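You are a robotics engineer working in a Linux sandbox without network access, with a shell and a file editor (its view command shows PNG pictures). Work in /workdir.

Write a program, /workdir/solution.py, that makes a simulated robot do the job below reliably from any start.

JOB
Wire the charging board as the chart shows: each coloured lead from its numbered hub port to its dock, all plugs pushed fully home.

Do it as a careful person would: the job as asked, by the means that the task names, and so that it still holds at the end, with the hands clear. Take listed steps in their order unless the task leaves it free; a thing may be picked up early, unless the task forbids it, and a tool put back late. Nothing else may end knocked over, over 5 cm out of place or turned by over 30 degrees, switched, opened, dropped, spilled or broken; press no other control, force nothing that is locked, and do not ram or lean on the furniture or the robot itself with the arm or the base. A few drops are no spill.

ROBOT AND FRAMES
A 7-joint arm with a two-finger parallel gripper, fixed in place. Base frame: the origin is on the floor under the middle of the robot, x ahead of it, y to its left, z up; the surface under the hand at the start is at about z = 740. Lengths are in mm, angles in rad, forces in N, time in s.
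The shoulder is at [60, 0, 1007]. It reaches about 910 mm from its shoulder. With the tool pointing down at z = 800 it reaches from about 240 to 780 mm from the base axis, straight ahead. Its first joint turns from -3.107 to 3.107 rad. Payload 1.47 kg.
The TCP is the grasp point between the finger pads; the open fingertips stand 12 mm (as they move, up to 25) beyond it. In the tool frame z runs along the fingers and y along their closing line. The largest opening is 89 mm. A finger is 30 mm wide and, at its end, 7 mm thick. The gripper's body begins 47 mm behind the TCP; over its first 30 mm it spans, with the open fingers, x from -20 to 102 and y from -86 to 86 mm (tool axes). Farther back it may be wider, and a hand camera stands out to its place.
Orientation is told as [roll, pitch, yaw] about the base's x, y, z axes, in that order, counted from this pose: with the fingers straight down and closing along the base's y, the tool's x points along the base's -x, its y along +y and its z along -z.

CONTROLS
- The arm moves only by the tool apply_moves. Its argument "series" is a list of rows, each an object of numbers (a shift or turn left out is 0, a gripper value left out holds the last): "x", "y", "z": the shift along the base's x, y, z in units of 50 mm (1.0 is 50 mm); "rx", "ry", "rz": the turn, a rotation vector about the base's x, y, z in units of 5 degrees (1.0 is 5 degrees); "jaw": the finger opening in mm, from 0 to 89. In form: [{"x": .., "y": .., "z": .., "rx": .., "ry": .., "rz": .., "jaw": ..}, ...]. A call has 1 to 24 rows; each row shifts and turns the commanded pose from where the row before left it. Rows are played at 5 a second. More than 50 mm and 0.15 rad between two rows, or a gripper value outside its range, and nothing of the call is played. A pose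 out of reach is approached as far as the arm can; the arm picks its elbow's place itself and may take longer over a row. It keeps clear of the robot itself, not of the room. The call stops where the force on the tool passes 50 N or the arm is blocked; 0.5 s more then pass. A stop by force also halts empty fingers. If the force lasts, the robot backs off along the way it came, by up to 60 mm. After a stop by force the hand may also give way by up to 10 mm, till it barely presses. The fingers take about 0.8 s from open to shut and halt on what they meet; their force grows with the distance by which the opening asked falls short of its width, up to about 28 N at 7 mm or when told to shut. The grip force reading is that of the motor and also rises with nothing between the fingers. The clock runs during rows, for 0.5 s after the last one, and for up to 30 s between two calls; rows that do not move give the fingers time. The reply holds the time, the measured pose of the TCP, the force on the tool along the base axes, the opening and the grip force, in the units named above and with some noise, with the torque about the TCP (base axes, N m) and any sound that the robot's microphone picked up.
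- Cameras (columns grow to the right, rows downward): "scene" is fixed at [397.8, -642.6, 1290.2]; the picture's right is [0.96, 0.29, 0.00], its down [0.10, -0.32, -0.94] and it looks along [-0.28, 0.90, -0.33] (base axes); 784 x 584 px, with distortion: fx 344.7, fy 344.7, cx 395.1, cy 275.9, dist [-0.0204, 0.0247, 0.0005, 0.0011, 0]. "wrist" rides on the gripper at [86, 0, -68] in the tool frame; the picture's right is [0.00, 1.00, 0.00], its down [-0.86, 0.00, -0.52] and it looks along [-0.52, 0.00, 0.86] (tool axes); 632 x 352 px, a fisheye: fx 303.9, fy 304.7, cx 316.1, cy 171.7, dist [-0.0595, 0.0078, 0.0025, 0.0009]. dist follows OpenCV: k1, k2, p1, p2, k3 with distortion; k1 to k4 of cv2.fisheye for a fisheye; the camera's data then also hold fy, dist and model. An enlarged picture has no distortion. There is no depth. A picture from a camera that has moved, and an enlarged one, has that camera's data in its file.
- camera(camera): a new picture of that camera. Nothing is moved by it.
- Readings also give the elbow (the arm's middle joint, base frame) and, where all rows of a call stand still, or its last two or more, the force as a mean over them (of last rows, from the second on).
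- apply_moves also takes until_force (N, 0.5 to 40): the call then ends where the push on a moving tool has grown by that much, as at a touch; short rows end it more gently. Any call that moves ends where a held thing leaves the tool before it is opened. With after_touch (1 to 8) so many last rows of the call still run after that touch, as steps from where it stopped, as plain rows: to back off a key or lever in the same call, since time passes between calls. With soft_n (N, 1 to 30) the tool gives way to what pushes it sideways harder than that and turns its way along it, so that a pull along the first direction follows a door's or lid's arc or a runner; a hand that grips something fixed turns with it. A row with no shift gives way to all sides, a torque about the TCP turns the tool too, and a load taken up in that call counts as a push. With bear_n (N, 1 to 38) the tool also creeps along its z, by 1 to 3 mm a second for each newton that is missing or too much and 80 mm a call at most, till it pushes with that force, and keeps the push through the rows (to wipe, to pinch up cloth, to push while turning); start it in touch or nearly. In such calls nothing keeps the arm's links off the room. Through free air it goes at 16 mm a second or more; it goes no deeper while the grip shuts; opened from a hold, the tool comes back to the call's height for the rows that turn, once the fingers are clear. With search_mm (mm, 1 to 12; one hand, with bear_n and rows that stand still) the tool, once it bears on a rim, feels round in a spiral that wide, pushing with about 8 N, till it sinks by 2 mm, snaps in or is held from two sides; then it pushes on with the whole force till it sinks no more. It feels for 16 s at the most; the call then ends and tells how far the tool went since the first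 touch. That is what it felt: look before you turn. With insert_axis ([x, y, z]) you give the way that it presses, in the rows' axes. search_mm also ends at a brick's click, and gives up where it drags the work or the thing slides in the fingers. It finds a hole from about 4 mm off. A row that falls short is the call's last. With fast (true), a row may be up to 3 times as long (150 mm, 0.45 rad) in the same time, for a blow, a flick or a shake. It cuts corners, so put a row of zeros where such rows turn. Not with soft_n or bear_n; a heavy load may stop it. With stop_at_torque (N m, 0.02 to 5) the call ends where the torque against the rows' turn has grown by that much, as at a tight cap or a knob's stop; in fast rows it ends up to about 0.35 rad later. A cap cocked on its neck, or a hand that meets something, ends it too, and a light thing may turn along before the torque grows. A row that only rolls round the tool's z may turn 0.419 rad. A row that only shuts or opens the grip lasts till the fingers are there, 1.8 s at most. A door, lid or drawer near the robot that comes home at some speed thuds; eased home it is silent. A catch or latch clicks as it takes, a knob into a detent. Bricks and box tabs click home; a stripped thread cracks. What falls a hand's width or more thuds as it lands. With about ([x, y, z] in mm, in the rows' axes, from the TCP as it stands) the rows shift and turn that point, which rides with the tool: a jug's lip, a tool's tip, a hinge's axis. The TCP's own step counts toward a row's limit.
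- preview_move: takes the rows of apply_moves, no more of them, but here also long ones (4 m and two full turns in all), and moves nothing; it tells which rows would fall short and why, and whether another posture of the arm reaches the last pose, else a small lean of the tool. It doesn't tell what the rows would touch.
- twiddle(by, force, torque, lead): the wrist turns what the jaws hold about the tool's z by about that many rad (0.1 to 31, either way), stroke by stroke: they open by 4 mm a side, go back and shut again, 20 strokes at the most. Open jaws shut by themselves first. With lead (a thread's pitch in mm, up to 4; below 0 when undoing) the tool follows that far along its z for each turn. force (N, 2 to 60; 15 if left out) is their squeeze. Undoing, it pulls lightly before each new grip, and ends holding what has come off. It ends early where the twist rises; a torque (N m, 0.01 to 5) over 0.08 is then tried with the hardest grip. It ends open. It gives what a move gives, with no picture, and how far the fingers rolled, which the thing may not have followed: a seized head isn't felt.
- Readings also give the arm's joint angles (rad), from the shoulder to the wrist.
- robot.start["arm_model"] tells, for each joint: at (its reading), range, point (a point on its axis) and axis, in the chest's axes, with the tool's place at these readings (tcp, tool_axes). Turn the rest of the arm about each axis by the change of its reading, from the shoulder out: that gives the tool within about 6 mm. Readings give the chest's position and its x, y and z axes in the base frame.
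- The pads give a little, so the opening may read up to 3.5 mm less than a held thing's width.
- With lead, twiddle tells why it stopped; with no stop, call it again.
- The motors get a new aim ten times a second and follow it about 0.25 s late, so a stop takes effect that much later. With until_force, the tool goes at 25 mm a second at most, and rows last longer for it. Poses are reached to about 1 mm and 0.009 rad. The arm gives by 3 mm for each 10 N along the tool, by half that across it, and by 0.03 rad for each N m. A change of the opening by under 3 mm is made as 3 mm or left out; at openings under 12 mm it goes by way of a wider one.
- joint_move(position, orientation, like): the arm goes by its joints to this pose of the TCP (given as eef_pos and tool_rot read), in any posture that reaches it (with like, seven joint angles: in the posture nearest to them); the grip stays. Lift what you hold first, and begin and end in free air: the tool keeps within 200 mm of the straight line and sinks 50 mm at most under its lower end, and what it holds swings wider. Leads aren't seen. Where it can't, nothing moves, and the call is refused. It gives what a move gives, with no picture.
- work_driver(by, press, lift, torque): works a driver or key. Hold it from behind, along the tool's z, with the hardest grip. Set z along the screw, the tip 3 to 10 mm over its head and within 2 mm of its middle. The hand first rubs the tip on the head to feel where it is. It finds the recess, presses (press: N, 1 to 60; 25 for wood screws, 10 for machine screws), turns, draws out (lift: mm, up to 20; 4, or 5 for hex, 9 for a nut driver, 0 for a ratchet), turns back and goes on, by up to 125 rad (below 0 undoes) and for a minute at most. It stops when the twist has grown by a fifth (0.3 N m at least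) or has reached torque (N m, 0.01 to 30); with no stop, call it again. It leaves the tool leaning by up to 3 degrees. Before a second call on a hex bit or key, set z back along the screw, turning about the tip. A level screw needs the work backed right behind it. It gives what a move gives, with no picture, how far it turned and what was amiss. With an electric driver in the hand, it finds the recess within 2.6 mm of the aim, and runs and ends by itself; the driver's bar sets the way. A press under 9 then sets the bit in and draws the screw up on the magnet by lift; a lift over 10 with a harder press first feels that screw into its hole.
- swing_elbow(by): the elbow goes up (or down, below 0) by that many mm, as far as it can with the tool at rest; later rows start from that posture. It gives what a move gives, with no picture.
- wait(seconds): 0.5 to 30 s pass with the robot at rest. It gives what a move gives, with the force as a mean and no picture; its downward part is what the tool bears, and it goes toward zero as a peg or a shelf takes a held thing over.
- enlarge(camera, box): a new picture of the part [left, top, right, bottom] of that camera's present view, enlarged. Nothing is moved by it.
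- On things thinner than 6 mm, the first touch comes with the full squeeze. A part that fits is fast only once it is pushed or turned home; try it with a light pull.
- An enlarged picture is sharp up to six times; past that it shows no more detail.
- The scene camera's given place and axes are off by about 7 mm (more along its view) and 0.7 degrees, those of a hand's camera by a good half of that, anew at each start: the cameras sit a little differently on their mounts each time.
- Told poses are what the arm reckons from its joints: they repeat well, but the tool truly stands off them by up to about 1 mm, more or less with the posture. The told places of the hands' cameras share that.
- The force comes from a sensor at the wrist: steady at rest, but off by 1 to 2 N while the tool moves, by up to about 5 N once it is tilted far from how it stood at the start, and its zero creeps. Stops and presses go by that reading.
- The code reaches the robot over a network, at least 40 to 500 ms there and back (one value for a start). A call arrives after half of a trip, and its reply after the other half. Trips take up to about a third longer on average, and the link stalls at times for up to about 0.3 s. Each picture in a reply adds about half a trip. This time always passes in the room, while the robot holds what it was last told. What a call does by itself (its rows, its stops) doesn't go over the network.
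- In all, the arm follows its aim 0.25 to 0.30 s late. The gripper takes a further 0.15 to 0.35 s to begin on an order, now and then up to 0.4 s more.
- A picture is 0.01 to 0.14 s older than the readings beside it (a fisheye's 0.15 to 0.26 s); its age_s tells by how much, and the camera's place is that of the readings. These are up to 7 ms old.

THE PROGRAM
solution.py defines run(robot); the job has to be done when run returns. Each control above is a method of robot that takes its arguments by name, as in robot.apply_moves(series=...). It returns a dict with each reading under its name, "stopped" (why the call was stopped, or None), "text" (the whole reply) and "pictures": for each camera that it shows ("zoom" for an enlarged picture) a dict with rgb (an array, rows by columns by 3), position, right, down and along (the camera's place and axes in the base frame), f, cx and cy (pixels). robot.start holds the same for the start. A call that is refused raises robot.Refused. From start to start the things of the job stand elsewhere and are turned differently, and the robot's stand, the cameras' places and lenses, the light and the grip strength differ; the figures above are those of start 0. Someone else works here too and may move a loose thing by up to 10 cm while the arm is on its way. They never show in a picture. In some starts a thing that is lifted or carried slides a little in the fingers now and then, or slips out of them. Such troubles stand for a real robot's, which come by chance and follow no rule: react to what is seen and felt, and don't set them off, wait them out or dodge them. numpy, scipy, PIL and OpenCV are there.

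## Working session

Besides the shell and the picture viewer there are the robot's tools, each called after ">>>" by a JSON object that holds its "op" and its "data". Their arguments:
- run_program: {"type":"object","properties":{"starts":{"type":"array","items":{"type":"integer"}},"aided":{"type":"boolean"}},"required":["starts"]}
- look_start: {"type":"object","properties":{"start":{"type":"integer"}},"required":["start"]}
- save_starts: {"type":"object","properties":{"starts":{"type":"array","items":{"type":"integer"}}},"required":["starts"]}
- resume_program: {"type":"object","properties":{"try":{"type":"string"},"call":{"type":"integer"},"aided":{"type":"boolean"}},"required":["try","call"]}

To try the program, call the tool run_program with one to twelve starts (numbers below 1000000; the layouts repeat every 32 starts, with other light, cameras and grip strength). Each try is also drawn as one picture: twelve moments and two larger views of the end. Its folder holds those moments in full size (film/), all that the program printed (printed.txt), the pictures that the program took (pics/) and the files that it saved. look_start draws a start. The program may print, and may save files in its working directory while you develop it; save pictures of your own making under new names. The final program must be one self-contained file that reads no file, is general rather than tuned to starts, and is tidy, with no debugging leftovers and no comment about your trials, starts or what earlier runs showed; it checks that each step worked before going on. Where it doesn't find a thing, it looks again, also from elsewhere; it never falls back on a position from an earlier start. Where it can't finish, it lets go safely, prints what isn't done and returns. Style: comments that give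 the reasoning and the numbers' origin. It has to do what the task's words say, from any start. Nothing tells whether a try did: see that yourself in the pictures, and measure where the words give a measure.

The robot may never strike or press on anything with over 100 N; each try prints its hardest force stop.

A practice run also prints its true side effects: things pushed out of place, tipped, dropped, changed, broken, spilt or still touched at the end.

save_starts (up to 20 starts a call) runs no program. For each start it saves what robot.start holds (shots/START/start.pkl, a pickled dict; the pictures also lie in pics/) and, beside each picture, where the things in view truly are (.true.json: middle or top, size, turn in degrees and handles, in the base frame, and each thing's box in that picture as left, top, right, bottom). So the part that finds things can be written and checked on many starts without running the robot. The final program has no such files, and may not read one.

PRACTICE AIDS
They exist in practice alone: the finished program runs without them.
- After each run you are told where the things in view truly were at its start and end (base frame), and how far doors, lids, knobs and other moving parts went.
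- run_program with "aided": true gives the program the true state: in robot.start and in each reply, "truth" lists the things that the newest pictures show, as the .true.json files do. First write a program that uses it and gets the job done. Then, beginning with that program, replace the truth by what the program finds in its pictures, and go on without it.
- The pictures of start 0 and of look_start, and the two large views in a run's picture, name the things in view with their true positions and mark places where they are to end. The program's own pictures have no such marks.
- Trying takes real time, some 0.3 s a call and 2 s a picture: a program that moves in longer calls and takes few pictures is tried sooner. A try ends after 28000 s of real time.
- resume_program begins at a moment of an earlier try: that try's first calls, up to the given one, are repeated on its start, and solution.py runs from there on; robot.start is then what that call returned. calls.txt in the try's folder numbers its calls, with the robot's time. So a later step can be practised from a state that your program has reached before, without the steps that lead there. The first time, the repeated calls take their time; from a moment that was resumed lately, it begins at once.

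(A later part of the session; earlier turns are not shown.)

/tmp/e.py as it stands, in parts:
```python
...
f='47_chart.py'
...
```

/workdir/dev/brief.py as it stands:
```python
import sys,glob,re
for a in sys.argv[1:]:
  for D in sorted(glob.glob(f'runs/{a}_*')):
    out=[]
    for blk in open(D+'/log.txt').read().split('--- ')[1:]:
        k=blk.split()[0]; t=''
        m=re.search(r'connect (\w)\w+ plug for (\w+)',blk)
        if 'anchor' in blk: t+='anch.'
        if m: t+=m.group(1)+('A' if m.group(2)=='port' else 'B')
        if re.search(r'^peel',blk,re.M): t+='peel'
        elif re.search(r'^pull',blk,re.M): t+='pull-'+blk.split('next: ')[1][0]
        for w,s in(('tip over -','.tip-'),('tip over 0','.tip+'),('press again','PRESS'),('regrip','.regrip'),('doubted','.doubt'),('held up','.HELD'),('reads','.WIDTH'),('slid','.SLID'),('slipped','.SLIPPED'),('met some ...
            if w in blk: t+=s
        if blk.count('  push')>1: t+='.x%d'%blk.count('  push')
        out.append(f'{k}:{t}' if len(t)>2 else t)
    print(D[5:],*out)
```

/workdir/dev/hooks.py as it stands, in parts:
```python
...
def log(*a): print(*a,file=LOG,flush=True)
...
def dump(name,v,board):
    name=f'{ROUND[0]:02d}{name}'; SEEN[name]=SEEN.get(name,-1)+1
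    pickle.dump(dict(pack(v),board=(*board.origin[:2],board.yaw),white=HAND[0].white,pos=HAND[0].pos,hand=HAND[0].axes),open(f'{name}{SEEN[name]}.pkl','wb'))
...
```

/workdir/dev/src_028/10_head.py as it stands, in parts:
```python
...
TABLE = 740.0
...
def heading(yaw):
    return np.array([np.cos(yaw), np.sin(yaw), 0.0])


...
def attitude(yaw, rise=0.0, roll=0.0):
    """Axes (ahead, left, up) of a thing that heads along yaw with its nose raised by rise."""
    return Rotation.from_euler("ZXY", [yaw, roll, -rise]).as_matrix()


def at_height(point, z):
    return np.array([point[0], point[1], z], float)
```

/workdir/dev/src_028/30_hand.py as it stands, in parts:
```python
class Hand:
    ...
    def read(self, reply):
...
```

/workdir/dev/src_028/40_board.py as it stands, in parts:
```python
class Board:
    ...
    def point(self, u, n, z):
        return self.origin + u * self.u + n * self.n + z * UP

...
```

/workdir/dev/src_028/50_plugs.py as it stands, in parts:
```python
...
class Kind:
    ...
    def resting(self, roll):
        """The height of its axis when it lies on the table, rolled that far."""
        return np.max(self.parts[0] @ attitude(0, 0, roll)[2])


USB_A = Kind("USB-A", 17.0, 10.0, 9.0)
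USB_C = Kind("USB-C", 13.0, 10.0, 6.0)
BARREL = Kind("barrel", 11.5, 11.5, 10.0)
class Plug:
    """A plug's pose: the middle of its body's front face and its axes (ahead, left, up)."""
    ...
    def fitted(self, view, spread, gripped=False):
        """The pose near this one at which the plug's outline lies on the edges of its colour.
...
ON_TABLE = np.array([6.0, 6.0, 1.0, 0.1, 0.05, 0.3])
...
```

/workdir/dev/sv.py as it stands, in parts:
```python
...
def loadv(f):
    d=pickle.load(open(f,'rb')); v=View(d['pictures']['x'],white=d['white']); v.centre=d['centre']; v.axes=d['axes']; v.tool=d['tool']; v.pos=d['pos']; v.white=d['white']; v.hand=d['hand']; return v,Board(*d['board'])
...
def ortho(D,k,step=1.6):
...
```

>>> {"op": "run_program", "data": {"starts": [82,93,94,92,69,66,64,65,67,71,76,77]}}

```text
start 82: the program ran to its end; ended at 2354 s after 1031 calls; force stops 0; side effects: none; picture: runs/028_start82/film.png
truly, at the start (base frame, mm): blue lead middle [503.0, 145.0, 743.0]; blue plug middle [405.0, 235.0, 745.0], turned 35.0 degrees; blue plug middle [455.0, 268.0, 745.0], turned 35.0 degrees; orange lead middle [215.0, 701.0, 774.0]; orange plug middle [234.0, 587.0, 745.0], turned -164.0 degrees; orange plug middle [291.0, 603.0, 746.0], turned -164.0 degrees; green lead middle [218.0, 497.0, 743.0]; green plug middle [288.0, 383.0, 745.0], turned -135.0 degrees; green plug middle [331.0, 425.0, 746.0], turned -135.0 degrees; red lead middle [505.0, 377.0, 743.0]; red plug middle [382.0, 427.0, 745.0], turned 55.0 degrees; red plug middle [418.0, 476.0, 745.0], turned 55.0 degrees; lash curler middle [595.0, 433.0, 864.0], turned -43.0 degrees; face brush middle [342.0, 661.0, 853.0], turned -43.0 degrees
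truly, at the end (base frame, mm): blue lead middle [257.0, 485.0, 756.0]; blue plug middle [375.0, 535.0, 780.0], turned -43.0 degrees; blue plug middle [293.0, 608.0, 780.0], turned 137.0 degrees; orange lead middle [246.0, 538.0, 771.0]; orange plug middle [403.0, 508.0, 780.0], turned -46.0 degrees; orange plug middle [199.0, 697.0, 781.0], turned 138.0 degrees; green lead middle [467.0, 316.0, 767.0]; green plug middle [434.0, 480.0, 780.0], turned -42.0 degrees; green plug middle [639.0, 291.0, 780.0], turned -43.0 degrees; red lead middle [437.0, 332.0, 761.0]; red plug middle [463.0, 453.0, 779.0], turned -42.0 degrees; red plug middle [543.0, 377.0, 780.0], turned -43.0 degrees; water flosser middle [690.0, 345.0, 907.0], turned -43.0 degrees; lash curler middle [595.0, 433.0, 864.0], turned -43.0 degrees
the orange plug for the toothbrush does not go in
the tip did not meet the face where it should
the orange plug for the toothbrush does not go in
the tip did not meet the face where it should
the tip did not meet the face where it should
Done: all plugs are home.

start 93: the program ran to its end; ended at 1288 s after 472 calls; force stops 0; side effects: none; picture: runs/028_start93/film.png
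truly, at the start (base frame, mm): blue lead middle [512.0, 209.0, 743.0]; blue plug middle [386.0, 253.0, 745.0], turned 58.0 degrees; blue plug middle [420.0, 303.0, 746.0], turned 58.0 degrees; orange lead middle [165.0, 523.0, 743.0]; orange plug middle [255.0, 417.0, 745.0], turned -105.0 degrees; orange plug middle [271.0, 475.0, 746.0], turned -105.0 degrees; green lead middle [-5.0, 493.0, 739.0]; green plug middle [123.0, 456.0, 745.0], turned -93.0 degrees; green plug middle [127.0, 515.0, 746.0], turned -93.0 degrees; red lead middle [446.0, 356.0, 743.0]; red plug middle [357.0, 455.0, 745.0], turned 29.0 degrees; red plug middle [410.0, 483.0, 745.0], turned 29.0 degrees; water flosser middle [629.0, 409.0, 907.0], turned -39.0 degrees
truly, at the end (base frame, mm): blue lead middle [168.0, 557.0, 766.0]; blue plug middle [302.0, 578.0, 780.0], turned -40.0 degrees; blue plug middle [216.0, 646.0, 780.0], turned -38.0 degrees; orange lead middle [162.0, 564.0, 761.0]; orange plug middle [333.0, 552.0, 780.0], turned -39.0 degrees; orange plug middle [116.0, 729.0, 780.0], turned 141.0 degrees; green lead middle [440.0, 380.0, 770.0]; green plug middle [364.0, 527.0, 780.0], turned -38.0 degrees; green plug middle [582.0, 351.0, 780.0], turned 141.0 degrees; red lead middle [369.0, 380.0, 759.0]; red plug middle [395.0, 502.0, 780.0], turned -39.0 degrees; red plug middle [480.0, 432.0, 780.0], turned -39.0 degrees; travel toothbrush middle [163.0, 787.0, 915.0], turned -39.0 degrees; face brush middle [262.0, 702.0, 853.0], turned -39.0 degrees
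Done: all plugs are home.

start 94: the program ran to its end; ended at 1229 s after 450 calls; force stops 0; side effects: none; picture: runs/028_start94/film.png
truly, at the start (base frame, mm): blue lead middle [623.0, 81.0, 743.0]; blue plug middle [505.0, 142.0, 745.0], turned 50.0 degrees; blue plug middle [545.0, 187.0, 745.0], turned 50.0 degrees; orange lead middle [447.0, 468.0, 743.0]; orange plug middle [478.0, 339.0, 745.0], turned -153.0 degrees; orange plug middle [532.0, 365.0, 746.0], turned -153.0 degrees; green lead middle [316.0, 324.0, 743.0]; green plug middle [400.0, 220.0, 745.0], turned -128.0 degrees; green plug middle [438.0, 267.0, 746.0], turned -128.0 degrees; red lead middle [683.0, 206.0, 743.0]; red plug middle [571.0, 273.0, 745.0], turned 51.0 degrees; red plug middle [610.0, 319.0, 745.0], turned 51.0 degrees
truly, at the end (base frame, mm): blue lead middle [400.0, 399.0, 759.0]; blue plug middle [523.0, 434.0, 780.0], turned -51.0 degrees; blue plug middle [452.0, 518.0, 780.0], turned 130.0 degrees; orange lead middle [384.0, 448.0, 757.0]; orange plug middle [548.0, 403.0, 780.0], turned -51.0 degrees; orange plug middle [370.0, 619.0, 780.0], turned 131.0 degrees; green lead middle [618.0, 212.0, 770.0]; green plug middle [574.0, 372.0, 780.0], turned -49.0 degrees; green plug middle [753.0, 157.0, 780.0], turned 130.0 degrees; red lead middle [548.0, 230.0, 759.0]; red plug middle [600.0, 341.0, 780.0], turned -50.0 degrees; red plug middle [669.0, 256.0, 780.0], turned -50.0 degrees; travel toothbrush middle [427.0, 666.0, 915.0], turned -50.0 degrees; face brush middle [507.0, 564.0, 853.0], turned -50.0 degrees
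Done: all plugs are home.

start 92: the program ran to its end; ended at 1107 s after 478 calls; force stops 0; side effects: none; picture: runs/028_start92/film.png
truly, at the start (base frame, mm): blue lead middle [533.0, 216.0, 743.0]; blue plug middle [396.0, 230.0, 745.0], turned 78.0 degrees; blue plug middle [422.0, 269.0, 745.0], turned 78.0 degrees; orange lead middle [155.0, 467.0, 743.0]; orange plug middle [272.0, 402.0, 745.0], turned -106.0 degrees; orange plug middle [288.0, 460.0, 746.0], turned -106.0 degrees; green lead middle [-19.0, 560.0, 743.0]; green plug middle [87.0, 478.0, 745.0], turned -115.0 degrees; green plug middle [112.0, 533.0, 746.0], turned -115.0 degrees; red lead middle [502.0, 323.0, 743.0]; red plug middle [375.0, 353.0, 745.0], turned 63.0 degrees; red plug middle [399.0, 408.0, 745.0], turned 63.0 degrees
truly, at the end (base frame, mm): blue lead middle [182.0, 516.0, 757.0]; blue plug middle [304.0, 559.0, 780.0], turned -42.0 degrees; blue plug middle [221.0, 631.0, 780.0], turned -41.0 degrees; orange lead middle [167.0, 555.0, 761.0]; orange plug middle [334.0, 533.0, 780.0], turned -42.0 degrees; orange plug middle [125.0, 718.0, 780.0], turned 142.0 degrees; green lead middle [406.0, 343.0, 768.0]; green plug middle [364.0, 506.0, 780.0], turned -42.0 degrees; green plug middle [572.0, 320.0, 780.0], turned -43.0 degrees; red lead middle [360.0, 361.0, 760.0]; red plug middle [394.0, 479.0, 780.0], turned -42.0 degrees; red plug middle [475.0, 405.0, 780.0], turned -42.0 degrees; water flosser middle [622.0, 375.0, 907.0], turned -42.0 degrees; lash curler middle [525.0, 462.0, 864.0], turned -42.0 degrees
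Done: all plugs are home.

start 69: the program ran to its end; ended at 1360 s after 559 calls; force stops 0; side effects: none; picture: runs/028_start69/film.png
truly, at the start (base frame, mm): blue lead middle [372.0, 123.0, 743.0]; blue plug middle [294.0, 231.0, 745.0], turned 23.0 degrees; blue plug middle [350.0, 253.0, 745.0], turned 23.0 degrees; orange lead middle [110.0, 496.0, 744.0]; orange plug middle [212.0, 423.0, 745.0], turned -114.0 degrees; orange plug middle [246.0, 465.0, 746.0], turned -114.0 degrees; green lead middle [84.0, 422.0, 744.0]; green plug middle [169.0, 314.0, 745.0], turned -131.0 degrees; green plug middle [200.0, 365.0, 746.0], turned -130.0 degrees; red lead middle [433.0, 314.0, 743.0]; red plug middle [316.0, 371.0, 745.0], turned 56.0 degrees; red plug middle [350.0, 420.0, 745.0], turned 56.0 degrees; lash curler middle [488.0, 416.0, 864.0], turned -43.0 degrees; water flosser middle [583.0, 327.0, 907.0], turned -43.0 degrees
truly, at the end (base frame, mm): blue lead middle [141.0, 503.0, 757.0]; blue plug middle [269.0, 518.0, 780.0], turned -44.0 degrees; blue plug middle [188.0, 592.0, 780.0], turned 137.0 degrees; orange lead middle [122.0, 508.0, 759.0]; orange plug middle [298.0, 491.0, 780.0], turned -43.0 degrees; orange plug middle [94.0, 682.0, 780.0], turned -42.0 degrees; green lead middle [399.0, 319.0, 758.0]; green plug middle [328.0, 463.0, 780.0], turned -42.0 degrees; green plug middle [533.0, 273.0, 780.0], turned 137.0 degrees; red lead middle [311.0, 326.0, 761.0]; red plug middle [357.0, 436.0, 780.0], turned -43.0 degrees; red plug middle [437.0, 360.0, 780.0], turned -43.0 degrees; travel toothbrush middle [144.0, 736.0, 915.0], turned -43.0 degrees; face brush middle [237.0, 645.0, 853.0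], turned -43.0 degrees
the fingers met something 2 mm above the table
Done: all plugs are home.

start 66: the program ran to its end; ended at 1386 s after 614 calls; force stops 0; side effects: none; picture: runs/028_start66/film.png
truly, at the start (base frame, mm): blue lead middle [330.0, 220.0, 743.0]; blue plug middle [220.0, 295.0, 745.0], turned 43.0 degrees; blue plug middle [265.0, 335.0, 745.0], turned 43.0 degrees; orange lead middle [155.0, 487.0, 744.0]; orange plug middle [271.0, 418.0, 745.0], turned -106.0 degrees; orange plug middle [287.0, 477.0, 746.0], turned -110.0 degrees; green lead middle [148.0, 488.0, 744.0]; green plug middle [152.0, 353.0, 745.0], turned -164.0 degrees; green plug middle [209.0, 370.0, 746.0], turned -164.0 degrees; red lead middle [441.0, 249.0, 743.0]; red plug middle [353.0, 349.0, 745.0], turned 28.0 degrees; red plug middle [407.0, 377.0, 745.0], turned 28.0 degrees; water flosser middle [629.0, 269.0, 907.0], turned -48.0 degrees; lash curler middle [543.0, 366.0, 864.0], turned -48.0 degrees
truly, at the end (base frame, mm): blue lead middle [200.0, 480.0, 758.0]; blue plug middle [333.0, 488.0, 780.0], turned -49.0 degrees; blue plug middle [259.0, 569.0, 780.0], turned -48.0 degrees; orange lead middle [196.0, 515.0, 754.0]; orange plug middle [360.0, 458.0, 780.0], turned -49.0 degrees; orange plug middle [174.0, 667.0, 780.0], turned -49.0 degrees; green lead middle [437.0, 269.0, 767.0]; green plug middle [387.0, 428.0, 780.0], turned -47.0 degrees; green plug middle [574.0, 220.0, 780.0], turned 131.0 degrees; red lead middle [364.0, 290.0, 759.0]; red plug middle [413.0, 399.0, 780.0], turned -48.0 degrees; red plug middle [486.0, 316.0, 780.0], turned -49.0 degrees; water flosser middle [629.0, 269.0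, 907.0], turned -48.0 degrees; lash curler middle [543.0, 366.0, 864.0], turned -48.0 degrees
the fingers met something 9 mm above the table
the lead slipped out of the fingers
Done: all plugs are home.

start 64: the program ran to its end; ended at 1458 s after 628 calls; force stops 0; side effects: none; picture: runs/028_start64/film.png
truly, at the start (base frame, mm): blue lead middle [528.0, 60.0, 743.0]; blue plug middle [402.0, 128.0, 745.0], turned 54.0 degrees; blue plug middle [454.0, 152.0, 745.0], turned 61.0 degrees; orange lead middle [287.0, 382.0, 743.0]; orange plug middle [340.0, 255.0, 745.0], turned -118.0 degrees; orange plug middle [368.0, 308.0, 746.0], turned -118.0 degrees; green lead middle [96.0, 504.0, 743.0]; green plug middle [193.0, 412.0, 745.0], turned -121.0 degrees; green plug middle [224.0, 464.0, 746.0], turned -121.0 degrees; red lead middle [548.0, 169.0, 744.0]; red plug middle [477.0, 269.0, 745.0], turned 18.0 degrees; red plug middle [525.0, 308.0, 745.0], turned 18.0 degrees; water flosser middle [717.0, 209.0, 907.0], turned -48.0 degrees; lash curler middle [630.0, 306.0, 864.0], turned -48.0 degrees
truly, at the end (base frame, mm): blue lead middle [292.0, 424.0, 760.0]; blue plug middle [421.0, 427.0, 780.0], turned -49.0 degrees; blue plug middle [347.0, 508.0, 780.0], turned 132.0 degrees; orange lead middle [274.0, 439.0, 758.0]; orange plug middle [448.0, 397.0, 780.0], turned 131.0 degrees; orange plug middle [261.0, 605.0, 780.0], turned -48.0 degrees; green lead middle [489.0, 204.0, 771.0]; green plug middle [475.0, 367.0, 780.0], turned 132.0 degrees; green plug middle [662.0, 159.0, 780.0], turned -49.0 degrees; red lead middle [452.0, 254.0, 778.0]; red plug middle [501.0, 337.0, 780.0], turned -48.0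 degrees; red plug middle [574.0, 255.0, 780.0], turned -48.0 degrees; water flosser middle [717.0, 209.0, 907.0], turned -48.0 degrees; lash curler middle [630.0, 306.0, 864.0], turned -48.0 degrees
Done: all plugs are home.

start 65: the program ran to its end; ended at 1110 s after 478 calls; force stops 0; side effects: none; picture: runs/028_start65/film.png
truly, at the start (base frame, mm): blue lead middle [367.0, 244.0, 743.0]; blue plug middle [241.0, 289.0, 745.0], turned 58.0 degrees; blue plug middle [274.0, 339.0, 745.0], turned 58.0 degrees; orange lead middle [188.0, 660.0, 743.0]; orange plug middle [219.0, 544.0, 745.0], turned -170.0 degrees; orange plug middle [278.0, 554.0, 746.0], turned -170.0 degrees; green lead middle [42.0, 628.0, 743.0]; green plug middle [110.0, 513.0, 745.0], turned -136.0 degrees; green plug middle [154.0, 554.0, 746.0], turned -136.0 degrees; red lead middle [456.0, 368.0, 743.0]; red plug middle [355.0, 421.0, 745.0], turned 75.0 degrees; red plug middle [371.0, 479.0, 745.0], turned 74.0 degrees; face brush middle [334.0, 632.0, 853.0], turned -49.0 degrees; travel toothbrush middle [251.0, 732.0, 915.0], turned -49.0 degrees; lash curler middle [561.0, 379.0, 864.0], turned -49.0 degrees; water flosser middle [647.0, 282.0, 907.0], turned -49.0 degrees
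truly, at the end (base frame, mm): blue lead middle [234.0, 466.0, 760.0]; blue plug middle [353.0, 502.0, 780.0], turned -49.0 degrees; blue plug middle [280.0, 584.0, 780.0], turned -49.0 degrees; orange lead middle [236.0, 532.0, 765.0]; orange plug middle [380.0, 472.0, 780.0], turned -49.0 degrees; orange plug middle [195.0, 682.0, 780.0], turned -48.0 degrees; green lead middle [457.0, 286.0, 767.0]; green plug middle [406.0, 442.0, 780.0], turned -48.0 degrees; green plug middle [592.0, 232.0, 780.0], turned 131.0 degrees; red lead middle [377.0, 294.0, 758.0]; red plug middle [433.0, 412.0, 780.0], turned -48.0 degrees; red plug middle [505.0, 329.0, 780.0], turned 131.0 degrees; water flosser middle [647.0, 282.0, 907.0], turned -49.0 degrees; lash curler middle [561.0, 379.0, 864.0], turned -49.0 degrees
Done: all plugs are home.

start 67: the program ran to its end; ended at 1190 s after 548 calls; force stops 0; side effects: none; picture: runs/028_start67/film.png
truly, at the start (base frame, mm): blue lead middle [460.0, 178.0, 743.0]; blue plug middle [338.0, 231.0, 745.0], turned 54.0 degrees; blue plug middle [375.0, 278.0, 745.0], turned 54.0 degrees; orange lead middle [218.0, 477.0, 743.0]; orange plug middle [273.0, 356.0, 745.0], turned -142.0 degrees; orange plug middle [321.0, 392.0, 746.0], turned -142.0 degrees; green lead middle [73.0, 616.0, 743.0]; green plug middle [120.0, 491.0, 745.0], turned -146.0 degrees; green plug middle [170.0, 524.0, 746.0], turned -146.0 degrees; red lead middle [558.0, 266.0, 743.0]; red plug middle [465.0, 323.0, 745.0], turned 74.0 degrees; red plug middle [448.0, 351.0, 745.0], turned 85.0 degrees; lash curler middle [560.0, 405.0, 864.0], turned -48.0 degrees; water flosser middle [647.0, 309.0, 907.0],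 turned -48.0 degrees
truly, at the end (base frame, mm): blue lead middle [230.0, 484.0, 759.0]; blue plug middle [350.0, 525.0, 780.0], turned -49.0 degrees; blue plug middle [276.0, 606.0, 780.0], turned -47.0 degrees; orange lead middle [224.0, 551.0, 769.0]; orange plug middle [377.0, 496.0, 780.0], turned -48.0 degrees; orange plug middle [189.0, 703.0, 781.0], turned -47.0 degrees; green lead middle [456.0, 308.0, 768.0]; green plug middle [404.0, 466.0, 780.0], turned -47.0 degrees; green plug middle [592.0, 259.0, 780.0], turned 132.0 degrees; red lead middle [367.0, 358.0, 758.0]; red plug middle [431.0, 436.0, 780.0], turned -47.0 degrees; red plug middle [504.0, 354.0, 780.0], turned -48.0 degrees; water flosser middle [647.0, 309.0, 907.0], turned -48.0 degrees; lash curler middle [560.0, 405.0, 864.0], turned -48.0 degrees
Done: all plugs are home.

start 71: the program ran to its end; ended at 1097 s after 508 calls; force stops 0; side effects: none; picture: runs/028_start71/film.png
truly, at the start (base frame, mm): blue lead middle [385.0, 264.0, 743.0]; blue plug middle [265.0, 322.0, 745.0], turned 51.0 degrees; blue plug middle [304.0, 368.0, 745.0], turned 51.0 degrees; orange lead middle [230.0, 515.0, 743.0]; orange plug middle [318.0, 415.0, 745.0], turned -125.0 degrees; orange plug middle [353.0, 464.0, 746.0], turned -125.0 degrees; green lead middle [82.0, 509.0, 743.0]; green plug middle [181.0, 419.0, 745.0], turned -119.0 degrees; green plug middle [211.0, 471.0, 746.0], turned -119.0 degrees; red lead middle [516.0, 284.0, 743.0]; red plug middle [414.0, 339.0, 745.0], turned 73.0 degrees; red plug middle [433.0, 396.0, 745.0], turned 72.0 degrees; travel toothbrush middle [274.0, 694.0, 915.0], turned -49.0 degrees; face brush middle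 [357.0, 594.0, 853.0], turned -49.0 degrees
truly, at the end (base frame, mm): blue lead middle [243.0, 486.0, 756.0]; blue plug middle [375.0, 464.0, 780.0], turned -50.0 degrees; blue plug middle [302.0, 546.0, 780.0], turned -49.0 degrees; orange lead middle [251.0, 488.0, 766.0]; orange plug middle [402.0, 434.0, 780.0], turned -50.0 degrees; orange plug middle [218.0, 645.0, 780.0], turned -48.0 degrees; green lead middle [474.0, 245.0, 767.0]; green plug middle [428.0, 404.0, 780.0], turned -48.0 degrees; green plug middle [612.0, 193.0, 780.0], turned 131.0 degrees; red lead middle [387.0, 292.0, 760.0]; red plug middle [455.0, 374.0, 780.0], turned -49.0 degrees; red plug middle [526.0, 290.0, 779.0], turned -49.0 degrees; travel toothbrush middle [274.0, 694.0, 915.0], turned -49.0 degrees; face brush middle [357.0, 594.0, 853.0], turned -49.0 degrees
Done: all plugs are home.

start 76: the program ran to its end; ended at 1130 s after 498 calls; force stops 0; side effects: none; picture: runs/028_start76/film.png
truly, at the start (base frame, mm): blue lead middle [317.0, 217.0, 743.0]; blue plug middle [217.0, 305.0, 745.0], turned 36.0 degrees; blue plug middle [267.0, 339.0, 745.0], turned 36.0 degrees; orange lead middle [148.0, 496.0, 743.0]; orange plug middle [223.0, 386.0, 745.0], turned -133.0 degrees; orange plug middle [264.0, 430.0, 746.0], turned -133.0 degrees; green lead middle [11.0, 434.0, 741.0]; green plug middle [133.0, 380.0, 745.0], turned -101.0 degrees; green plug middle [144.0, 438.0, 746.0], turned -101.0 degrees; red lead middle [527.0, 217.0, 743.0]; red plug middle [412.0, 284.0, 745.0], turned 47.0 degrees; red plug middle [454.0, 327.0, 745.0], turned 47.0 degrees; face brush middle [266.0, 625.0, 853.0], turned -44.0 degrees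; travel toothbrush middle [175.0, 718.0, 915.0], turned -44.0 degrees
truly, at the end (base frame, mm): blue lead middle [179.0, 451.0, 756.0]; blue plug middle [295.0, 497.0, 780.0], turned -45.0 degrees; blue plug middle [215.0, 573.0, 780.0], turned 136.0 degrees; orange lead middle [159.0, 498.0, 761.0]; orange plug middle [324.0, 469.0, 780.0], turned -45.0 degrees; orange plug middle [123.0, 664.0, 780.0], turned 146.0 degrees; green lead middle [407.0, 293.0, 757.0]; green plug middle [353.0, 441.0, 780.0], turned -43.0 degrees; green plug middle [553.0, 246.0, 780.0], turned 135.0 degrees; red lead middle [340.0, 296.0, 761.0]; red plug middle [381.0, 413.0, 780.0], turned -44.0 degrees; red plug middle [459.0, 336.0, 780.0], turned -44.0 degrees; travel toothbrush middle [175.0, 718.0, 915.0], turned -44.0 degrees; face brush middle [266.0, 625.0, 853.0], turned -44.0 degrees
Done: all plugs are home.

start 77: the program ran to its end; ended at 1123 s after 482 calls; force stops 0; side effects: none; picture: runs/028_start77/film.png
truly, at the start (base frame, mm): blue lead middle [512.0, 131.0, 743.0]; blue plug middle [379.0, 144.0, 745.0], turned 72.0 degrees; blue plug middle [399.0, 200.0, 745.0], turned 72.0 degrees; orange lead middle [312.0, 456.0, 743.0]; orange plug middle [373.0, 338.0, 745.0], turned -140.0 degrees; orange plug middle [419.0, 377.0, 746.0], turned -140.0 degrees; green lead middle [189.0, 372.0, 743.0]; green plug middle [283.0, 278.0, 745.0], turned -122.0 degrees; green plug middle [315.0, 328.0, 746.0], turned -122.0 degrees; red lead middle [594.0, 204.0, 743.0]; red plug middle [478.0, 252.0, 745.0], turned 65.0 degrees; red plug middle [504.0, 306.0, 745.0], turned 65.0 degrees; face brush middle [374.0, 561.0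, 853.0], turned -46.0 degrees; travel toothbrush middle [286.0, 657.0, 915.0], turned -46.0 degrees
truly, at the end (base frame, mm): blue lead middle [263.0, 434.0, 770.0]; blue plug middle [400.0, 433.0, 780.0], turned -46.0 degrees; blue plug middle [322.0, 511.0, 780.0], turned 134.0 degrees; orange lead middle [266.0, 434.0, 756.0]; orange plug middle [428.0, 404.0, 780.0], turned -46.0 degrees; orange plug middle [233.0, 605.0, 780.0], turned 137.0 degrees; green lead middle [512.0, 216.0, 769.0]; green plug middle [456.0, 375.0, 780.0], turned -43.0 degrees; green plug middle [651.0, 175.0, 780.0], turned 134.0 degrees; red lead middle [438.0, 235.0, 759.0]; red plug middle [484.0, 347.0, 780.0], turned -46.0 degrees; red plug middle [559.0, 267.0, 780.0], turned -46.0 degrees; travel toothbrush middle [286.0, 657.0, 915.0], turned -46.0 degrees; face brush middle [374.0, 561.0, 853.0], turned -46.0 degrees
Done: all plugs are home.
```

```bash
cd /workdir; python3 dev/brief.py 028; grep -h column runs/028_*/log.txt | grep -o ") [0-9.]* " | tr -d ')\n'
```

```text
028_start64 1:peel 2:peel 3:peel 4:anch.pull-b 5:anch.rB 6:pull-b bA 8:bB.tip- 9:bB.tip+ 10:bB.tip- rA gB gA oB oA bB 
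028_start65 1:pull-r rA rB gA gB oA oB bB bA 
028_start66 1:peel 2:peel rA rB 5:pull-o.MET 6:pull-o 7:pull-g 8:pull-g gA gB oA 12:oB.SLIPPED oB 14:bA.doubt bB 
028_start67 bA bB 3:pull-r rB 5:rA.tip- 6:rA.tip+ rA gA gB 10:pull-o oA oB 
028_start69 1:peel 2:peel 3:peel 4:anch.oB gA gB oA bA bB 10:pull-r.MET 11:pull-r rA rB 
028_start71 1:pull-r 2:pull-r rA rB gA gB oA oB bA 10:bB.doubt 
028_start76 oA oB bA gA gB bB 7:pull-r 8:pull-r rA rB 
028_start77 oA oB bA 4:bB.x2 rA rB gA gB 
028_start82 rA rB gA gB oA 6:oB.regrip.NOGO 7:oB.regrip 8:pull-o 9:oB.regrip.NOGO 10:pull-o 11:oB.regrip 12:pull-o 13:oB.regrip 14:pull-o bA bB oB 
028_start92 bA bB rA rB 5:pull-g gB gA oA oB 
028_start93 oA 2:oB.regrip bA bB rA rB gA gB 
028_start94 oA oB bA bB rA rB gA gB 
 0.32  0.54  0.36  0.52  0.37  0.55  0.40  0.59  0.39  0.61  0.35  0.56  0.34  0.56  0.41  0.62  0.35  0.57  0.33  0.51  0.33  0.53  0.32  0.50 
```

```bash
cd /workdir; awk '/^--- 6 /,/^--- 8 /' runs/028_start82/log.txt | cut -c1-230; echo; awk '/^--- 17 /,0' runs/028_start82/log.txt | cut -c1-230; echo; grep "^---" runs/028_start76/log.txt; awk '/^--- 2 /,/^--- 3 /' runs/028_start76/log.txt | cut -c1-230
```

```text
--- 6 t=754 edge -277.0 next: orange; seated 0.97/+1.2/0 0.94/+1.1/0 0.93/+1.0/-0 0.84/+1.0/-0 0.84/+1.4/1 
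    bA:168,-228,83(0.94S) bB:178,-155,77(0.82) oB:-291,-177,101(0.96)
connect orange plug for the toothbrush
  hover barrel 0.94 [-293.5 -178.3  746.8] [-2.5  0.6  0.8] [5.5 0.6]
  touch -0.5 [-0.5 -0.5 -0.5]
  grip 11.5 27.9
  sight 1.00 [ 32.    0.2 -20.1] [0.1 0.2 3.3] 6.7 [0.1 0.  0.2] 11.5 [ 1.4  0.9  0.1  1.2 -0.1  1.  -2.5]
  regrip
  touch -0.4 [-0.5  0.5 -0.4]
  grip 11.2 25.4
  sight 1.00 [ 40.9   0.6 -30.1] [ 9.3  0.6 -3.9] -14.3 [-0.1 -0.   0.4] 11.2 [ 1.4  0.8  0.   1.3 -0.1  0.9 -2.5]
  regrip
  touch -0.4 [-0.4 -0.4 -0.4]
  grip 11.5 27.6
  sight 1.00 [ 33.    0.4 -32.2] [ 1.5  0.4 -6. ] -15.7 [0.1 0.  0.1] 11.5 [ 1.4  0.8  0.1  1.3 -0.2  0.9 -2.5]
  regrip
  touch -0.4 [-0.1 -0.4 -0.4]
  grip 11.5 27.9
  sight 1.00 [ 31.7   0.2 -32.6] [ 0.6  0.2 -6. ] -14.9 [0.1 0.  0.2] 11.5 [ 1.4  0.8  0.1  1.3 -0.2  0.9 -2.5]
  regrip
  touch -0.7 [-0.   0.4 -0.8]
  grip 11.5 27.6
  sight 1.00 [ 31.5   0.2 -32.2] [ 0.5  0.2 -5.8] -14.7 [ 0.2 -0.   0.5] 11.5 [ 1.4  0.8  0.1  1.3 -0.2  0.9 -2.5]
  regrip
  touch -0.6 [ 0.2 -0.1 -0.7]
  grip 11.5 27.4
  sight 1.00 [ 30.4   0.7 -32.4] [-0.5  0.7 -6.2] -14.3 [-0.  -0.   0.1] 11.5 [ 1.4  0.8  0.1  1.3 -0.2  0.9 -2.4]
  regrip
  touch -0.5 [ 0.4 -0.1 -0.6]
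  grip 11.5 28.1
TROUBLE the orange plug for the toothbrush does not go in
@ 1004.6
--- 7 t=1020 edge -278.0 next: orange; seated 0.97/+1.4/-1 0.93/+1.4/1 0.93/+0.9/0 0.81/+1.1/-1 0.79/+1.2/1 
    bA:167,-230,85(0.90) bB:177,-155,78(0.84) oB:-286,-134,-17(0.97)
connect orange plug for the toothbrush
  hover barrel 0.63 [-286.2 -134.8  746.1] [-0.6 -0.3  0.2] [-0.9  0.4]
  touch -0.6 [ 0.2  0.9 -0.7]
  grip 11.5 27.8
  sight 1.00 [ 33.4   0.6 -31.7] [ 2.7  0.6 -5.5] -13.7 [-0.  -0.   0.4] 11.5 [ 1.3  0.8  0.1  1.3 -0.2  0.9 -2.4]
  regrip
  touch -0.4 [-0.3 -0.3 -0.4]
  grip 11.5 28.0
  sight 1.00 [ 31.7   0.8 -32.8] [ 0.4  0.8 -5.9] -14.4 [-0.1 -0.   0.4] 11.5 [ 1.3  0.8  0.2  1.3 -0.3  0.9 -2.4]
  regrip
  touch -0.3 [-0.3  0.2 -0.3]
  grip 11.5 28.1
  sight 1.00 [ 32.2   0.3 -32.4] [ 0.6  0.3 -6.3] -14.0 [0.1 0.  0.4] 11.5 [ 1.3  0.9  0.2  1.3 -0.3  0.9 -2.4]
  sight 1.00 [ 31.7   0.7 -32.4] [-0.5  0.4  0. ] -4.7 [-0.1 -0.   0.1] 11.5 [ 1.4  0.8  0.1  1.5 -0.4  0.6 -2.3]
  regrip
  touch -0.4 [-0.4 -0.  -0.4]
  grip 11.5 27.8
  sight 1.00 [ 31.6  -0.1 -32.3] [ 0.2 -0.1 -5.9] -13.5 [ 0.5 -0.   0.1] 11.5 [ 1.3  0.8  0.2  1.3 -0.3  0.9 -2.4]
  sight 1.00 [ 31.6   0.6 -32.4] [ 0.   0.7 -0.1] -4.2 [-0.1 -0.   0.2] 11.5 [ 1.4  0.8  0.1  1.5 -0.4  0.6 -2.3]
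  face [-1.8  7.5  7.2] -1.2
TROUBLE the tip did not meet the face where it should
@ 1180.2
--- 8 t=1196 edge -278.0 next: orange; seated 0.97/+1.3/-1 0.95/+1.3/1 0.86/+1.1/1 0.81/+1.1/-1 0.77/+1.2/0 

--- 17 t=2253 edge -278.0 next: orange; seated 0.95/+1.1/0 0.89/+0.7/-1 0.97/+0.7/-3 0.97/+1.2/1 0.94/+1.1/-0 0.81/+0.7/-0 0.84/+1.3/0 
    oB:-181,-193,4(0.96)
connect orange plug for the toothbrush
  hover barrel 0.73 [-182.3 -191.9  745.8] [-0.5  2.   0.2] [-1.9  0.3]
  touch -0.1 [ 0.7  0.  -0.2]
  grip 11.5 28.0
  sight 1.00 [ 32.3   0.5 -30.6] [ 1.1  0.5 -3.2] -10.1 [-0.1 -0.   0. ] 11.5 [ 1.5  0.8 -0.1  1.4 -0.1  0.8 -2.5]
  sight 0.99 [ 32.7   0.5 -30.6] [ 0.4 -0.   0. ] -2.9 [-0.  -0.   0.2] 11.5 [ 1.5  0.8 -0.1  1.5 -0.2  0.6 -2.4]
  face [-1.8  4.8  7.2] -2.5
  push [-0.7 -1.5 -0.2] -1.5/-0 -0.3/-0 0.4/1 1.3/4 1.3/6 1.4/10 1.4/14 4.7/12 5.1/15 5.3/18 5.3/19 5.4/26 5.4/28 5.4/31 5.5/34 8.0/32 9.8/33* end [-0.2  9.8 -0.3] [-2.7 -2.6 -1.1]
@ 2335.7
--- 18 t=2354 edge -277.0 next: None; seated 0.94/+1.5/0 0.90/+0.9/-1 0.98/+0.9/-3 0.97/+1.0/-0 0.95/+1.2/1 0.92/+0.7/-1 0.84/+1.0/-0 0.79/+0.9/1 
    

--- 1 t=66 edge -278.0 next: orange; seated 
--- 2 t=220 edge -278.0 next: orange; seated 0.95/+0.5/0 
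--- 3 t=319 edge -278.0 next: blue; seated 0.95/+0.6/-1 0.96/+0.3/1 
--- 4 t=473 edge -278.0 next: green; seated 0.94/+0.7/1 0.95/+0.7/-1 0.97/+0.4/1 
--- 5 t=623 edge -277.0 next: green; seated 0.93/+0.6/0 0.93/+0.3/-1 0.97/+0.4/1 0.95/+0.6/-1 
--- 6 t=721 edge -278.0 next: blue; seated 0.94/+0.3/0 0.92/+0.1/-1 0.97/+0.4/1 0.94/+0.4/1 0.81/+0.2/-0 
--- 7 t=818 edge -278.0 next: red; seated 0.94/+0.4/-0 0.88/+0.9/-1 0.97/+0.2/-0 0.96/+0.7/1 0.93/+0.3/1 0.77/+0.7/-0 
--- 8 t=865 edge -278.0 next: red; seated 0.92/+0.7/0 0.88/+0.4/-1 0.92/+0.5/-1 0.96/+0.4/1 0.92/+0.5/1 0.93/+0.3/-1 
--- 9 t=906 edge -278.0 next: red; seated 0.93/+0.5/-0 0.93/+0.3/-0 0.96/+0.5/-0 0.96/+0.4/1 0.94/+0.6/1 0.90/+0.3/-1 
--- 10 t=1038 edge -278.0 next: red; seated 0.94/+0.8/-0 0.95/+0.2/-1 0.96/+0.6/-1 0.97/+0.2/1 0.95/+0.5/1 0.94/+0.1/-1 0.84/+0.8/-1 
--- 11 t=1130 edge -277.0 next: None; seated 0.93/+0.4/-0 0.82/+0.5/-1 0.96/+0.3/-0 0.97/+0.3/1 0.92/+0.4/1 0.94/+0.2/-1 0.84/+0.6/-0 0.83/+0.6/1 
--- 2 t=220 edge -278.0 next: orange; seated 0.95/+0.5/0 
    bA:18,-206,81(0.96) bB:29,-147,80(0.98) oB:-297,-181,101(0.96) gA:-96,-212,-56(0.89) gB:-126,-161,-55(0.76) rA:172,-85,92(0.97) rB:171,-25,90(0.96)
connect orange plug for the toothbrush
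  hover barrel 0.93 [-297.9 -180.8  745.3] [-0.6  0.6 -0.5] [ 0.1 -2. ]
  touch 0.2 [-0.1 -0.4  0.2]
  grip 11.6 27.8
  sight 0.99 [ 31.   -0.2 -28. ] [-0.1 -0.2 -0.2] -1.1 [ 0. -0.  0.] 11.6 [ 1.5  0.7  0.   1.6 -0.2  0.8 -2.3]
  face [-1.1  1.7  7. ] -3.1
  push [ 0.1 -1.4  0.3] -1.4/-0 -0.0/0 0.2/1 0.6/3 1.8/5 2.9/7 3.5/10 4.1/12 4.6/14 5.1/16 6.3/16 9.0/16* end [0.5 9.1 0.7] [-1.4 -2.5  1.6]
@ 301.9
--- 3 t=319 edge -278.0 next: blue; seated 0.95/+0.6/-1 0.96/+0.3/1 
```

```bash
cd /workdir; cat > /tmp/a.py <<'EOF'
exec(open('dev/sv.py').read().split("if __name__")[0])
D='runs/028_start82'
top=np.hstack([ortho(D,k,1.6) for k in (6,7,8)])
ims=[cv2.resize(loadv(f'{D}/{n}.pkl')[0].rgb[::-1,::-1,::-1],(313,313),interpolation=cv2.INTER_AREA) for n in ('06h0','06s0','06s1','06s3','07h0','07s3')]
bot=np.hstack(ims); w=min(top.shape[1],bot.shape[1])
cv2.imwrite('dev/v.jpg',np.vstack([top[:,:w],bot[:,:w]]))
EOF
python3 /tmp/a.py; ls runs/028_start82/film; grep -n " 8[0-9][0-9]\.[0-9] s" runs/028_start82/calls.txt | cut -c1-200 | head -40
```

```text
00_0s.png
01_60s.png
02_129s.png
03_209s.png
04_344s.png
05_545s.png
06_834s.png
07_1086s.png
08_1344s.png
09_1571s.png
10_1933s.png
11_2354s.png
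318:318 800.8 s apply_moves
319:319 802.5 s apply_moves
320:320 802.8 s enlarge
321:321 806.9 s apply_moves
322:322 809.0 s apply_moves
323:323 812.7 s apply_moves
324:324 819.0 s apply_moves
325:325 820.2 s apply_moves
326:326 822.3 s apply_moves
327:327 823.4 s apply_moves
328:328 825.6 s apply_moves
329:329 828.9 s apply_moves
330:330 831.7 s apply_moves
331:331 834.1 s apply_moves
332:332 836.2 s apply_moves
333:333 837.9 s apply_moves
334:334 838.1 s enlarge
335:335 842.7 s apply_moves
336:336 844.9 s apply_moves
337:337 848.5 s apply_moves
338:338 850.4 s apply_moves
339:339 851.9 s apply_moves
340:340 854.0 s apply_moves
341:341 855.2 s apply_moves
342:342 857.5 s apply_moves
343:343 860.9 s apply_moves
344:344 863.4 s apply_moves
345:345 865.8 s apply_moves
346:346 867.9 s apply_moves
347:347 869.6 s apply_moves
348:348 869.8 s enlarge
349:349 874.7 s apply_moves
350:350 876.8 s apply_moves
351:351 880.3 s apply_moves
352:352 882.1 s apply_moves
353:353 883.2 s apply_moves
354:354 885.3 s apply_moves
355:355 886.5 s apply_moves
356:356 888.6 s apply_moves
357:357 891.9 s apply_moves
```

View /workdir/dev/v.jpg

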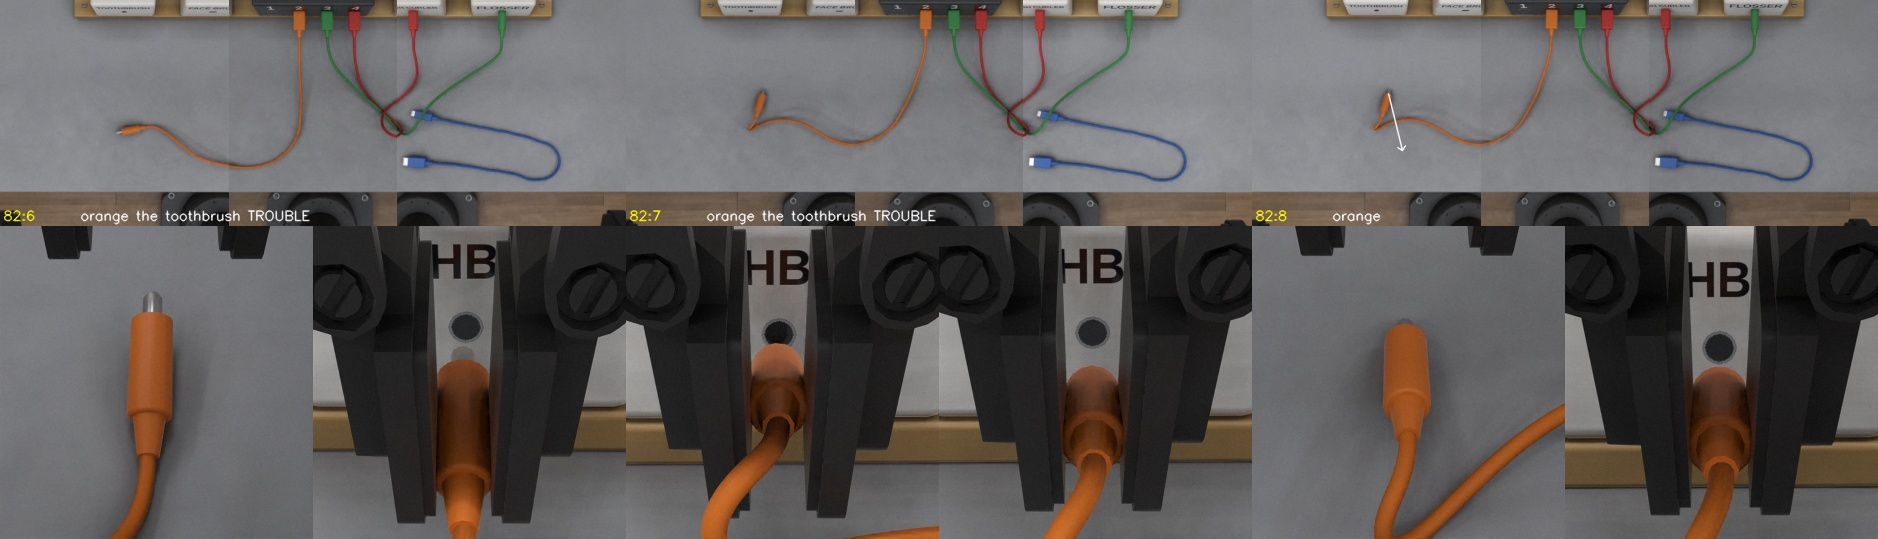

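```bash
cd /workdir; cat > dev/t_rise.py <<'EOF'
exec(open('dev/sv.py').read().split("if __name__")[0])
K={k.name:k for k in (USB_A,USB_C,BARREL)}
rows=[]
for D in sorted(glob.glob('runs/02[348]_*')):
    for blk in open(D+'/log.txt').read().split('--- ')[1:]:
        m=re.search(r'connect (\w+).*?hover (\S+) (\S+) \[(.*?)\] \[(.*?)\] \[(.*?)\]',blk,re.S)
        if not m: continue
        k=int(blk.split()[0]); col,kind,sup=m.group(1),K[m.group(2)],float(m.group(3)); mid,dm,rr=[np.array(m.group(i).split(),float) for i in(4,5,6)]
        y=re.search(col[0]+'AB'[kind is not USB_A]+r':\S+?,\S+?,(\S+?)\(',blk)
        s=re.search(r'sight (\S+) \[.*?\] \[.*?\] (\S+)',blk); f=re.search(r'face \[(.*?)\]',blk)
        if not y: continue
        v,b=loadv(f'{D}/{k:02d}h0.pkl'); yaw=b.yaw+np.radians(float(y.group(1))); rough=b.point(*mid)-dm
        roll=0 if kind is BARREL else np.radians(rr[1]); out=[]
        for rise in (0,-0.25,-0.5):
            ax=attitude(yaw,rise,roll); z=TABLE+max(kind.resting(roll)+14*abs(np.sin(rise)),2.5+(14+kind.tip)*abs(np.sin(rise)))
            p=Plug(col,kind,at_height(rough,z)+14*ax[:,0],ax).fitted(v,ON_TABLE*[1,1,1,1,1.6,1]); out.append((p.support,np.degrees(p.rise),(p.middle-rough)@heading(yaw)))
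        out=np.array(out); rows.append((D[5:],k,kind.name,sup,rr,out,s and s.group(2),f and f.group(1).split()[1]))
pickle.dump(rows,open('/tmp/rise.pk','wb'))
print(len(rows))
for r in rows:
    o=r[5]
    if r[3]<0.8 or o[1:,0].max()>o[0,0]+0.0 or abs(r[4][0])>4 or r[6] and abs(float(r[6]))>5: print(*r[:5],*[f'{a:.2f}/{b:.0f}/{c:.0f}' for a,b,c in o],r[6],r[7])
EOF
python3 dev/t_rise.py
```

```text
319
023_start2 7 barrel 0.95 [-0.3 -1.4] 0.93/0/-0 0.93/-7/-2 0.47/-16/-9 -0.5 1.2
023_start21 7 USB-C 0.55 [1.2 8.9] 0.80/-0/0 0.78/-6/-2 0.75/-17/-8 None None
023_start21 13 barrel 0.93 [-1.2 -2. ] 0.91/-1/2 0.93/-7/-0 0.53/-16/-6 -0.7 1.6
023_start28 3 USB-A 0.96 [-0.8 -0.1] 0.96/-1/0 0.93/-5/-2 0.47/-16/-9 6.7 0.7
023_start28 8 barrel 0.93 [-4.  -0.4] 0.93/-4/2 0.94/-8/-0 0.47/-17/-7 2.4 0.9
023_start38 9 USB-C 0.68 [ -0.3 -11. ] 0.68/-1/4 0.71/-8/1 0.70/-15/-3 None None
023_start38 12 USB-C 0.75 [0.9 2.5] 0.74/1/5 0.56/-4/2 0.50/-11/-1 None None
023_start38 13 USB-C 0.75 [1. 4.] 0.75/2/5 0.66/-4/3 0.50/-11/-1 None None
023_start38 16 barrel 0.93 [ 0.5 -2.7] 0.93/1/1 0.93/-5/-1 0.48/-15/-8 -1.5 1.5
023_start38 20 USB-C 0.7 [ -0.2 -14. ] 0.71/-1/3 0.56/-6/-0 0.72/-17/-5 None None
023_start53 2 USB-A 0.96 [-1.1 -0. ] 0.96/-1/3 0.92/-5/0 0.46/-14/-6 12.2 None
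023_start53 7 USB-A 0.96 [-4.2  6.4] 0.96/-5/1 0.96/-7/-0 0.58/-15/-7 3.5 1.7
023_start53 10 barrel 0.66 [-0.9  1.7] 0.71/-5/1 0.93/-15/-0 0.91/-20/-4 -11.3 2.9
023_start53 13 barrel 0.95 [-0.7 -5.7] 0.95/-1/1 0.93/-6/-2 0.45/-16/-9 -5.6 2.9
023_start57 14 USB-C 0.95 [-4.5 -0.3] 0.95/-5/2 0.94/-8/0 0.59/-15/-4 0.7 1.1
023_start6 5 barrel 0.76 [-3.7  0.5] 0.82/-6/1 0.92/-11/-0 0.71/-18/-5 -6.5 4.
024_start10 8 barrel 0.92 [-0.3 -3.2] 0.93/-0/3 0.93/-6/1 0.59/-15/-5 -0.5 1.7
024_start18 6 barrel 0.94 [ 5.6 -0.5] 0.94/7/2 0.93/2/-0 0.58/-10/-6 6.6 None
024_start18 16 USB-C 0.95 [-4.4  0.4] 0.95/-5/2 0.93/-8/-0 0.61/-16/-4 0.0 2.5
024_start18 19 barrel 0.83 [-3.6 -0.5] 0.89/-6/2 0.95/-10/1 0.83/-16/-4 -5.1 4.3
024_start29 2 barrel 0.63 [-1.5 -1.3] 0.61/-0/-1 0.94/-19/0 0.91/-23/-3 -16.6 None
024_start29 4 USB-A 0.89 [ 0. 87.] 0.92/2/2 0.93/2/2 0.92/1/2 None None
024_start29 5 USB-A 0.92 [  6.9 -88.6] 0.96/3/3 0.95/3/3 0.95/2/2 None None
024_start29 9 USB-A 0.77 [-0.3  9.5] 0.87/-2/1 0.70/-7/-2 0.43/-16/-7 None None
024_start30 3 USB-A 0.96 [-1.1  0. ] 0.96/-1/1 0.78/-6/-1 0.44/-16/-8 11.3 None
024_start30 6 USB-A 0.96 [-1.3 -0.1] 0.96/-2/2 0.87/-6/0 0.44/-15/-6 7.9 0.6
024_start30 8 USB-A 0.96 [-0.3  0.2] 0.96/-0/2 0.72/-5/-1 0.44/-16/-7 6.6 1.3
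024_start4 3 barrel 0.92 [-0.  -0.1] 0.92/-0/0 0.93/-5/-2 0.54/-15/-9 1.1 2.2
024_start4 4 USB-A 0.97 [-0.5 -0.6] 0.96/-1/2 0.72/-5/-1 0.44/-15/-7 8.7 1.5
024_start4 9 USB-A 0.96 [-1.2  0.2] 0.96/-1/3 0.72/-6/0 0.45/-15/-5 7.6 1.8
024_start5 5 USB-A 0.97 [-0.5  0.4] 0.97/-1/1 0.73/-6/-2 0.43/-16/-8 8.0 1.1
028_start64 10 USB-C 0.96 [-4.3 88.1] 0.96/-2/2 0.96/-3/2 0.96/-4/1 None None
028_start65 2 USB-A 0.94 [-1.1 -0.4] 0.94/-1/1 0.91/-6/-1 0.47/-16/-7 7.8 0.9
028_start66 11 USB-A 0.97 [-0.4  0.2] 0.97/-0/3 0.90/-5/1 0.47/-14/-6 5.9 0.
028_start66 12 barrel 0.93 [0.4 2.2] 0.93/0/-1 0.93/-6/-3 0.46/-16/-11 None None
028_start67 5 USB-A 0.95 [-2.8 89.9] 0.95/-3/3 0.96/-5/3 0.96/-5/3 None None
028_start67 6 USB-A 0.93 [-4.7 89.6] 0.94/-5/4 0.96/-8/4 0.96/-9/3 None None
028_start76 2 barrel 0.93 [ 0.1 -2. ] 0.93/0/1 0.94/-4/-1 0.58/-15/-8 -1.1 1.7
028_start77 2 barrel 0.94 [ 0.  -2.8] 0.93/0/-0 0.93/-6/-3 0.45/-16/-10 -2.4 1.2
028_start77 4 USB-C 0.94 [-7.1 -1.3] 0.94/-8/2 0.93/-11/-0 0.60/-17/-5 11.5 0.2
028_start77 7 USB-A 0.96 [ 0.1 -0.2] 0.96/-0/2 0.93/-4/0 0.53/-13/-7 8.5 0.1
028_start82 6 barrel 0.94 [5.5 0.6] 0.94/8/3 0.93/1/1 0.57/-9/-5 6.7 None
028_start82 7 barrel 0.63 [-0.9  0.4] 0.65/-2/-0 0.94/-17/-1 0.91/-21/-4 -13.7 7.5
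028_start82 9 barrel 0.66 [-1.   0.8] 0.65/-2/1 0.95/-15/1 0.91/-20/-2 -13.3 None
028_start82 11 barrel 0.62 [-1.  -0.1] 0.61/1/-0 0.94/-16/0 0.91/-21/-3 -13.8 7.6
028_start82 13 barrel 0.7 [-1.6 -0.5] 0.70/-2/1 0.94/-14/0 0.92/-19/-3 -11.3 2.4
028_start82 17 barrel 0.73 [-1.9  0.3] 0.73/-2/1 0.93/-13/1 0.91/-19/-3 -10.1 4.8
028_start92 1 USB-A 0.96 [-0.9 -0.3] 0.96/-1/1 0.89/-6/-1 0.42/-17/-7 7.2 0.6
028_start92 8 USB-A 0.97 [-0.1 -0.1] 0.97/-0/0 0.73/-6/-2 0.43/-16/-9 5.4 0.6
028_start93 2 barrel 0.61 [ 0.2 -1.3] 0.61/1/-0 0.92/-19/1 0.91/-23/-2 -16.2 3.9
028_start93 4 USB-C 0.95 [-7.1  0.2] 0.96/-8/2 0.95/-10/0 0.62/-16/-4 -0.6 2.
028_start94 3 USB-A 0.96 [-0.9 -0.4] 0.96/-1/0 0.85/-6/-3 0.43/-17/-9 7.9 1.4
028_start94 4 USB-C 0.95 [-5.   0.3] 0.95/-6/1 0.92/-9/-1 0.57/-16/-5 1.5 0.9
028_start94 8 barrel 0.94 [-0.1  7.7] 0.94/-0/1 0.88/-7/-1 0.56/-16/-7 5.1 1.6
```

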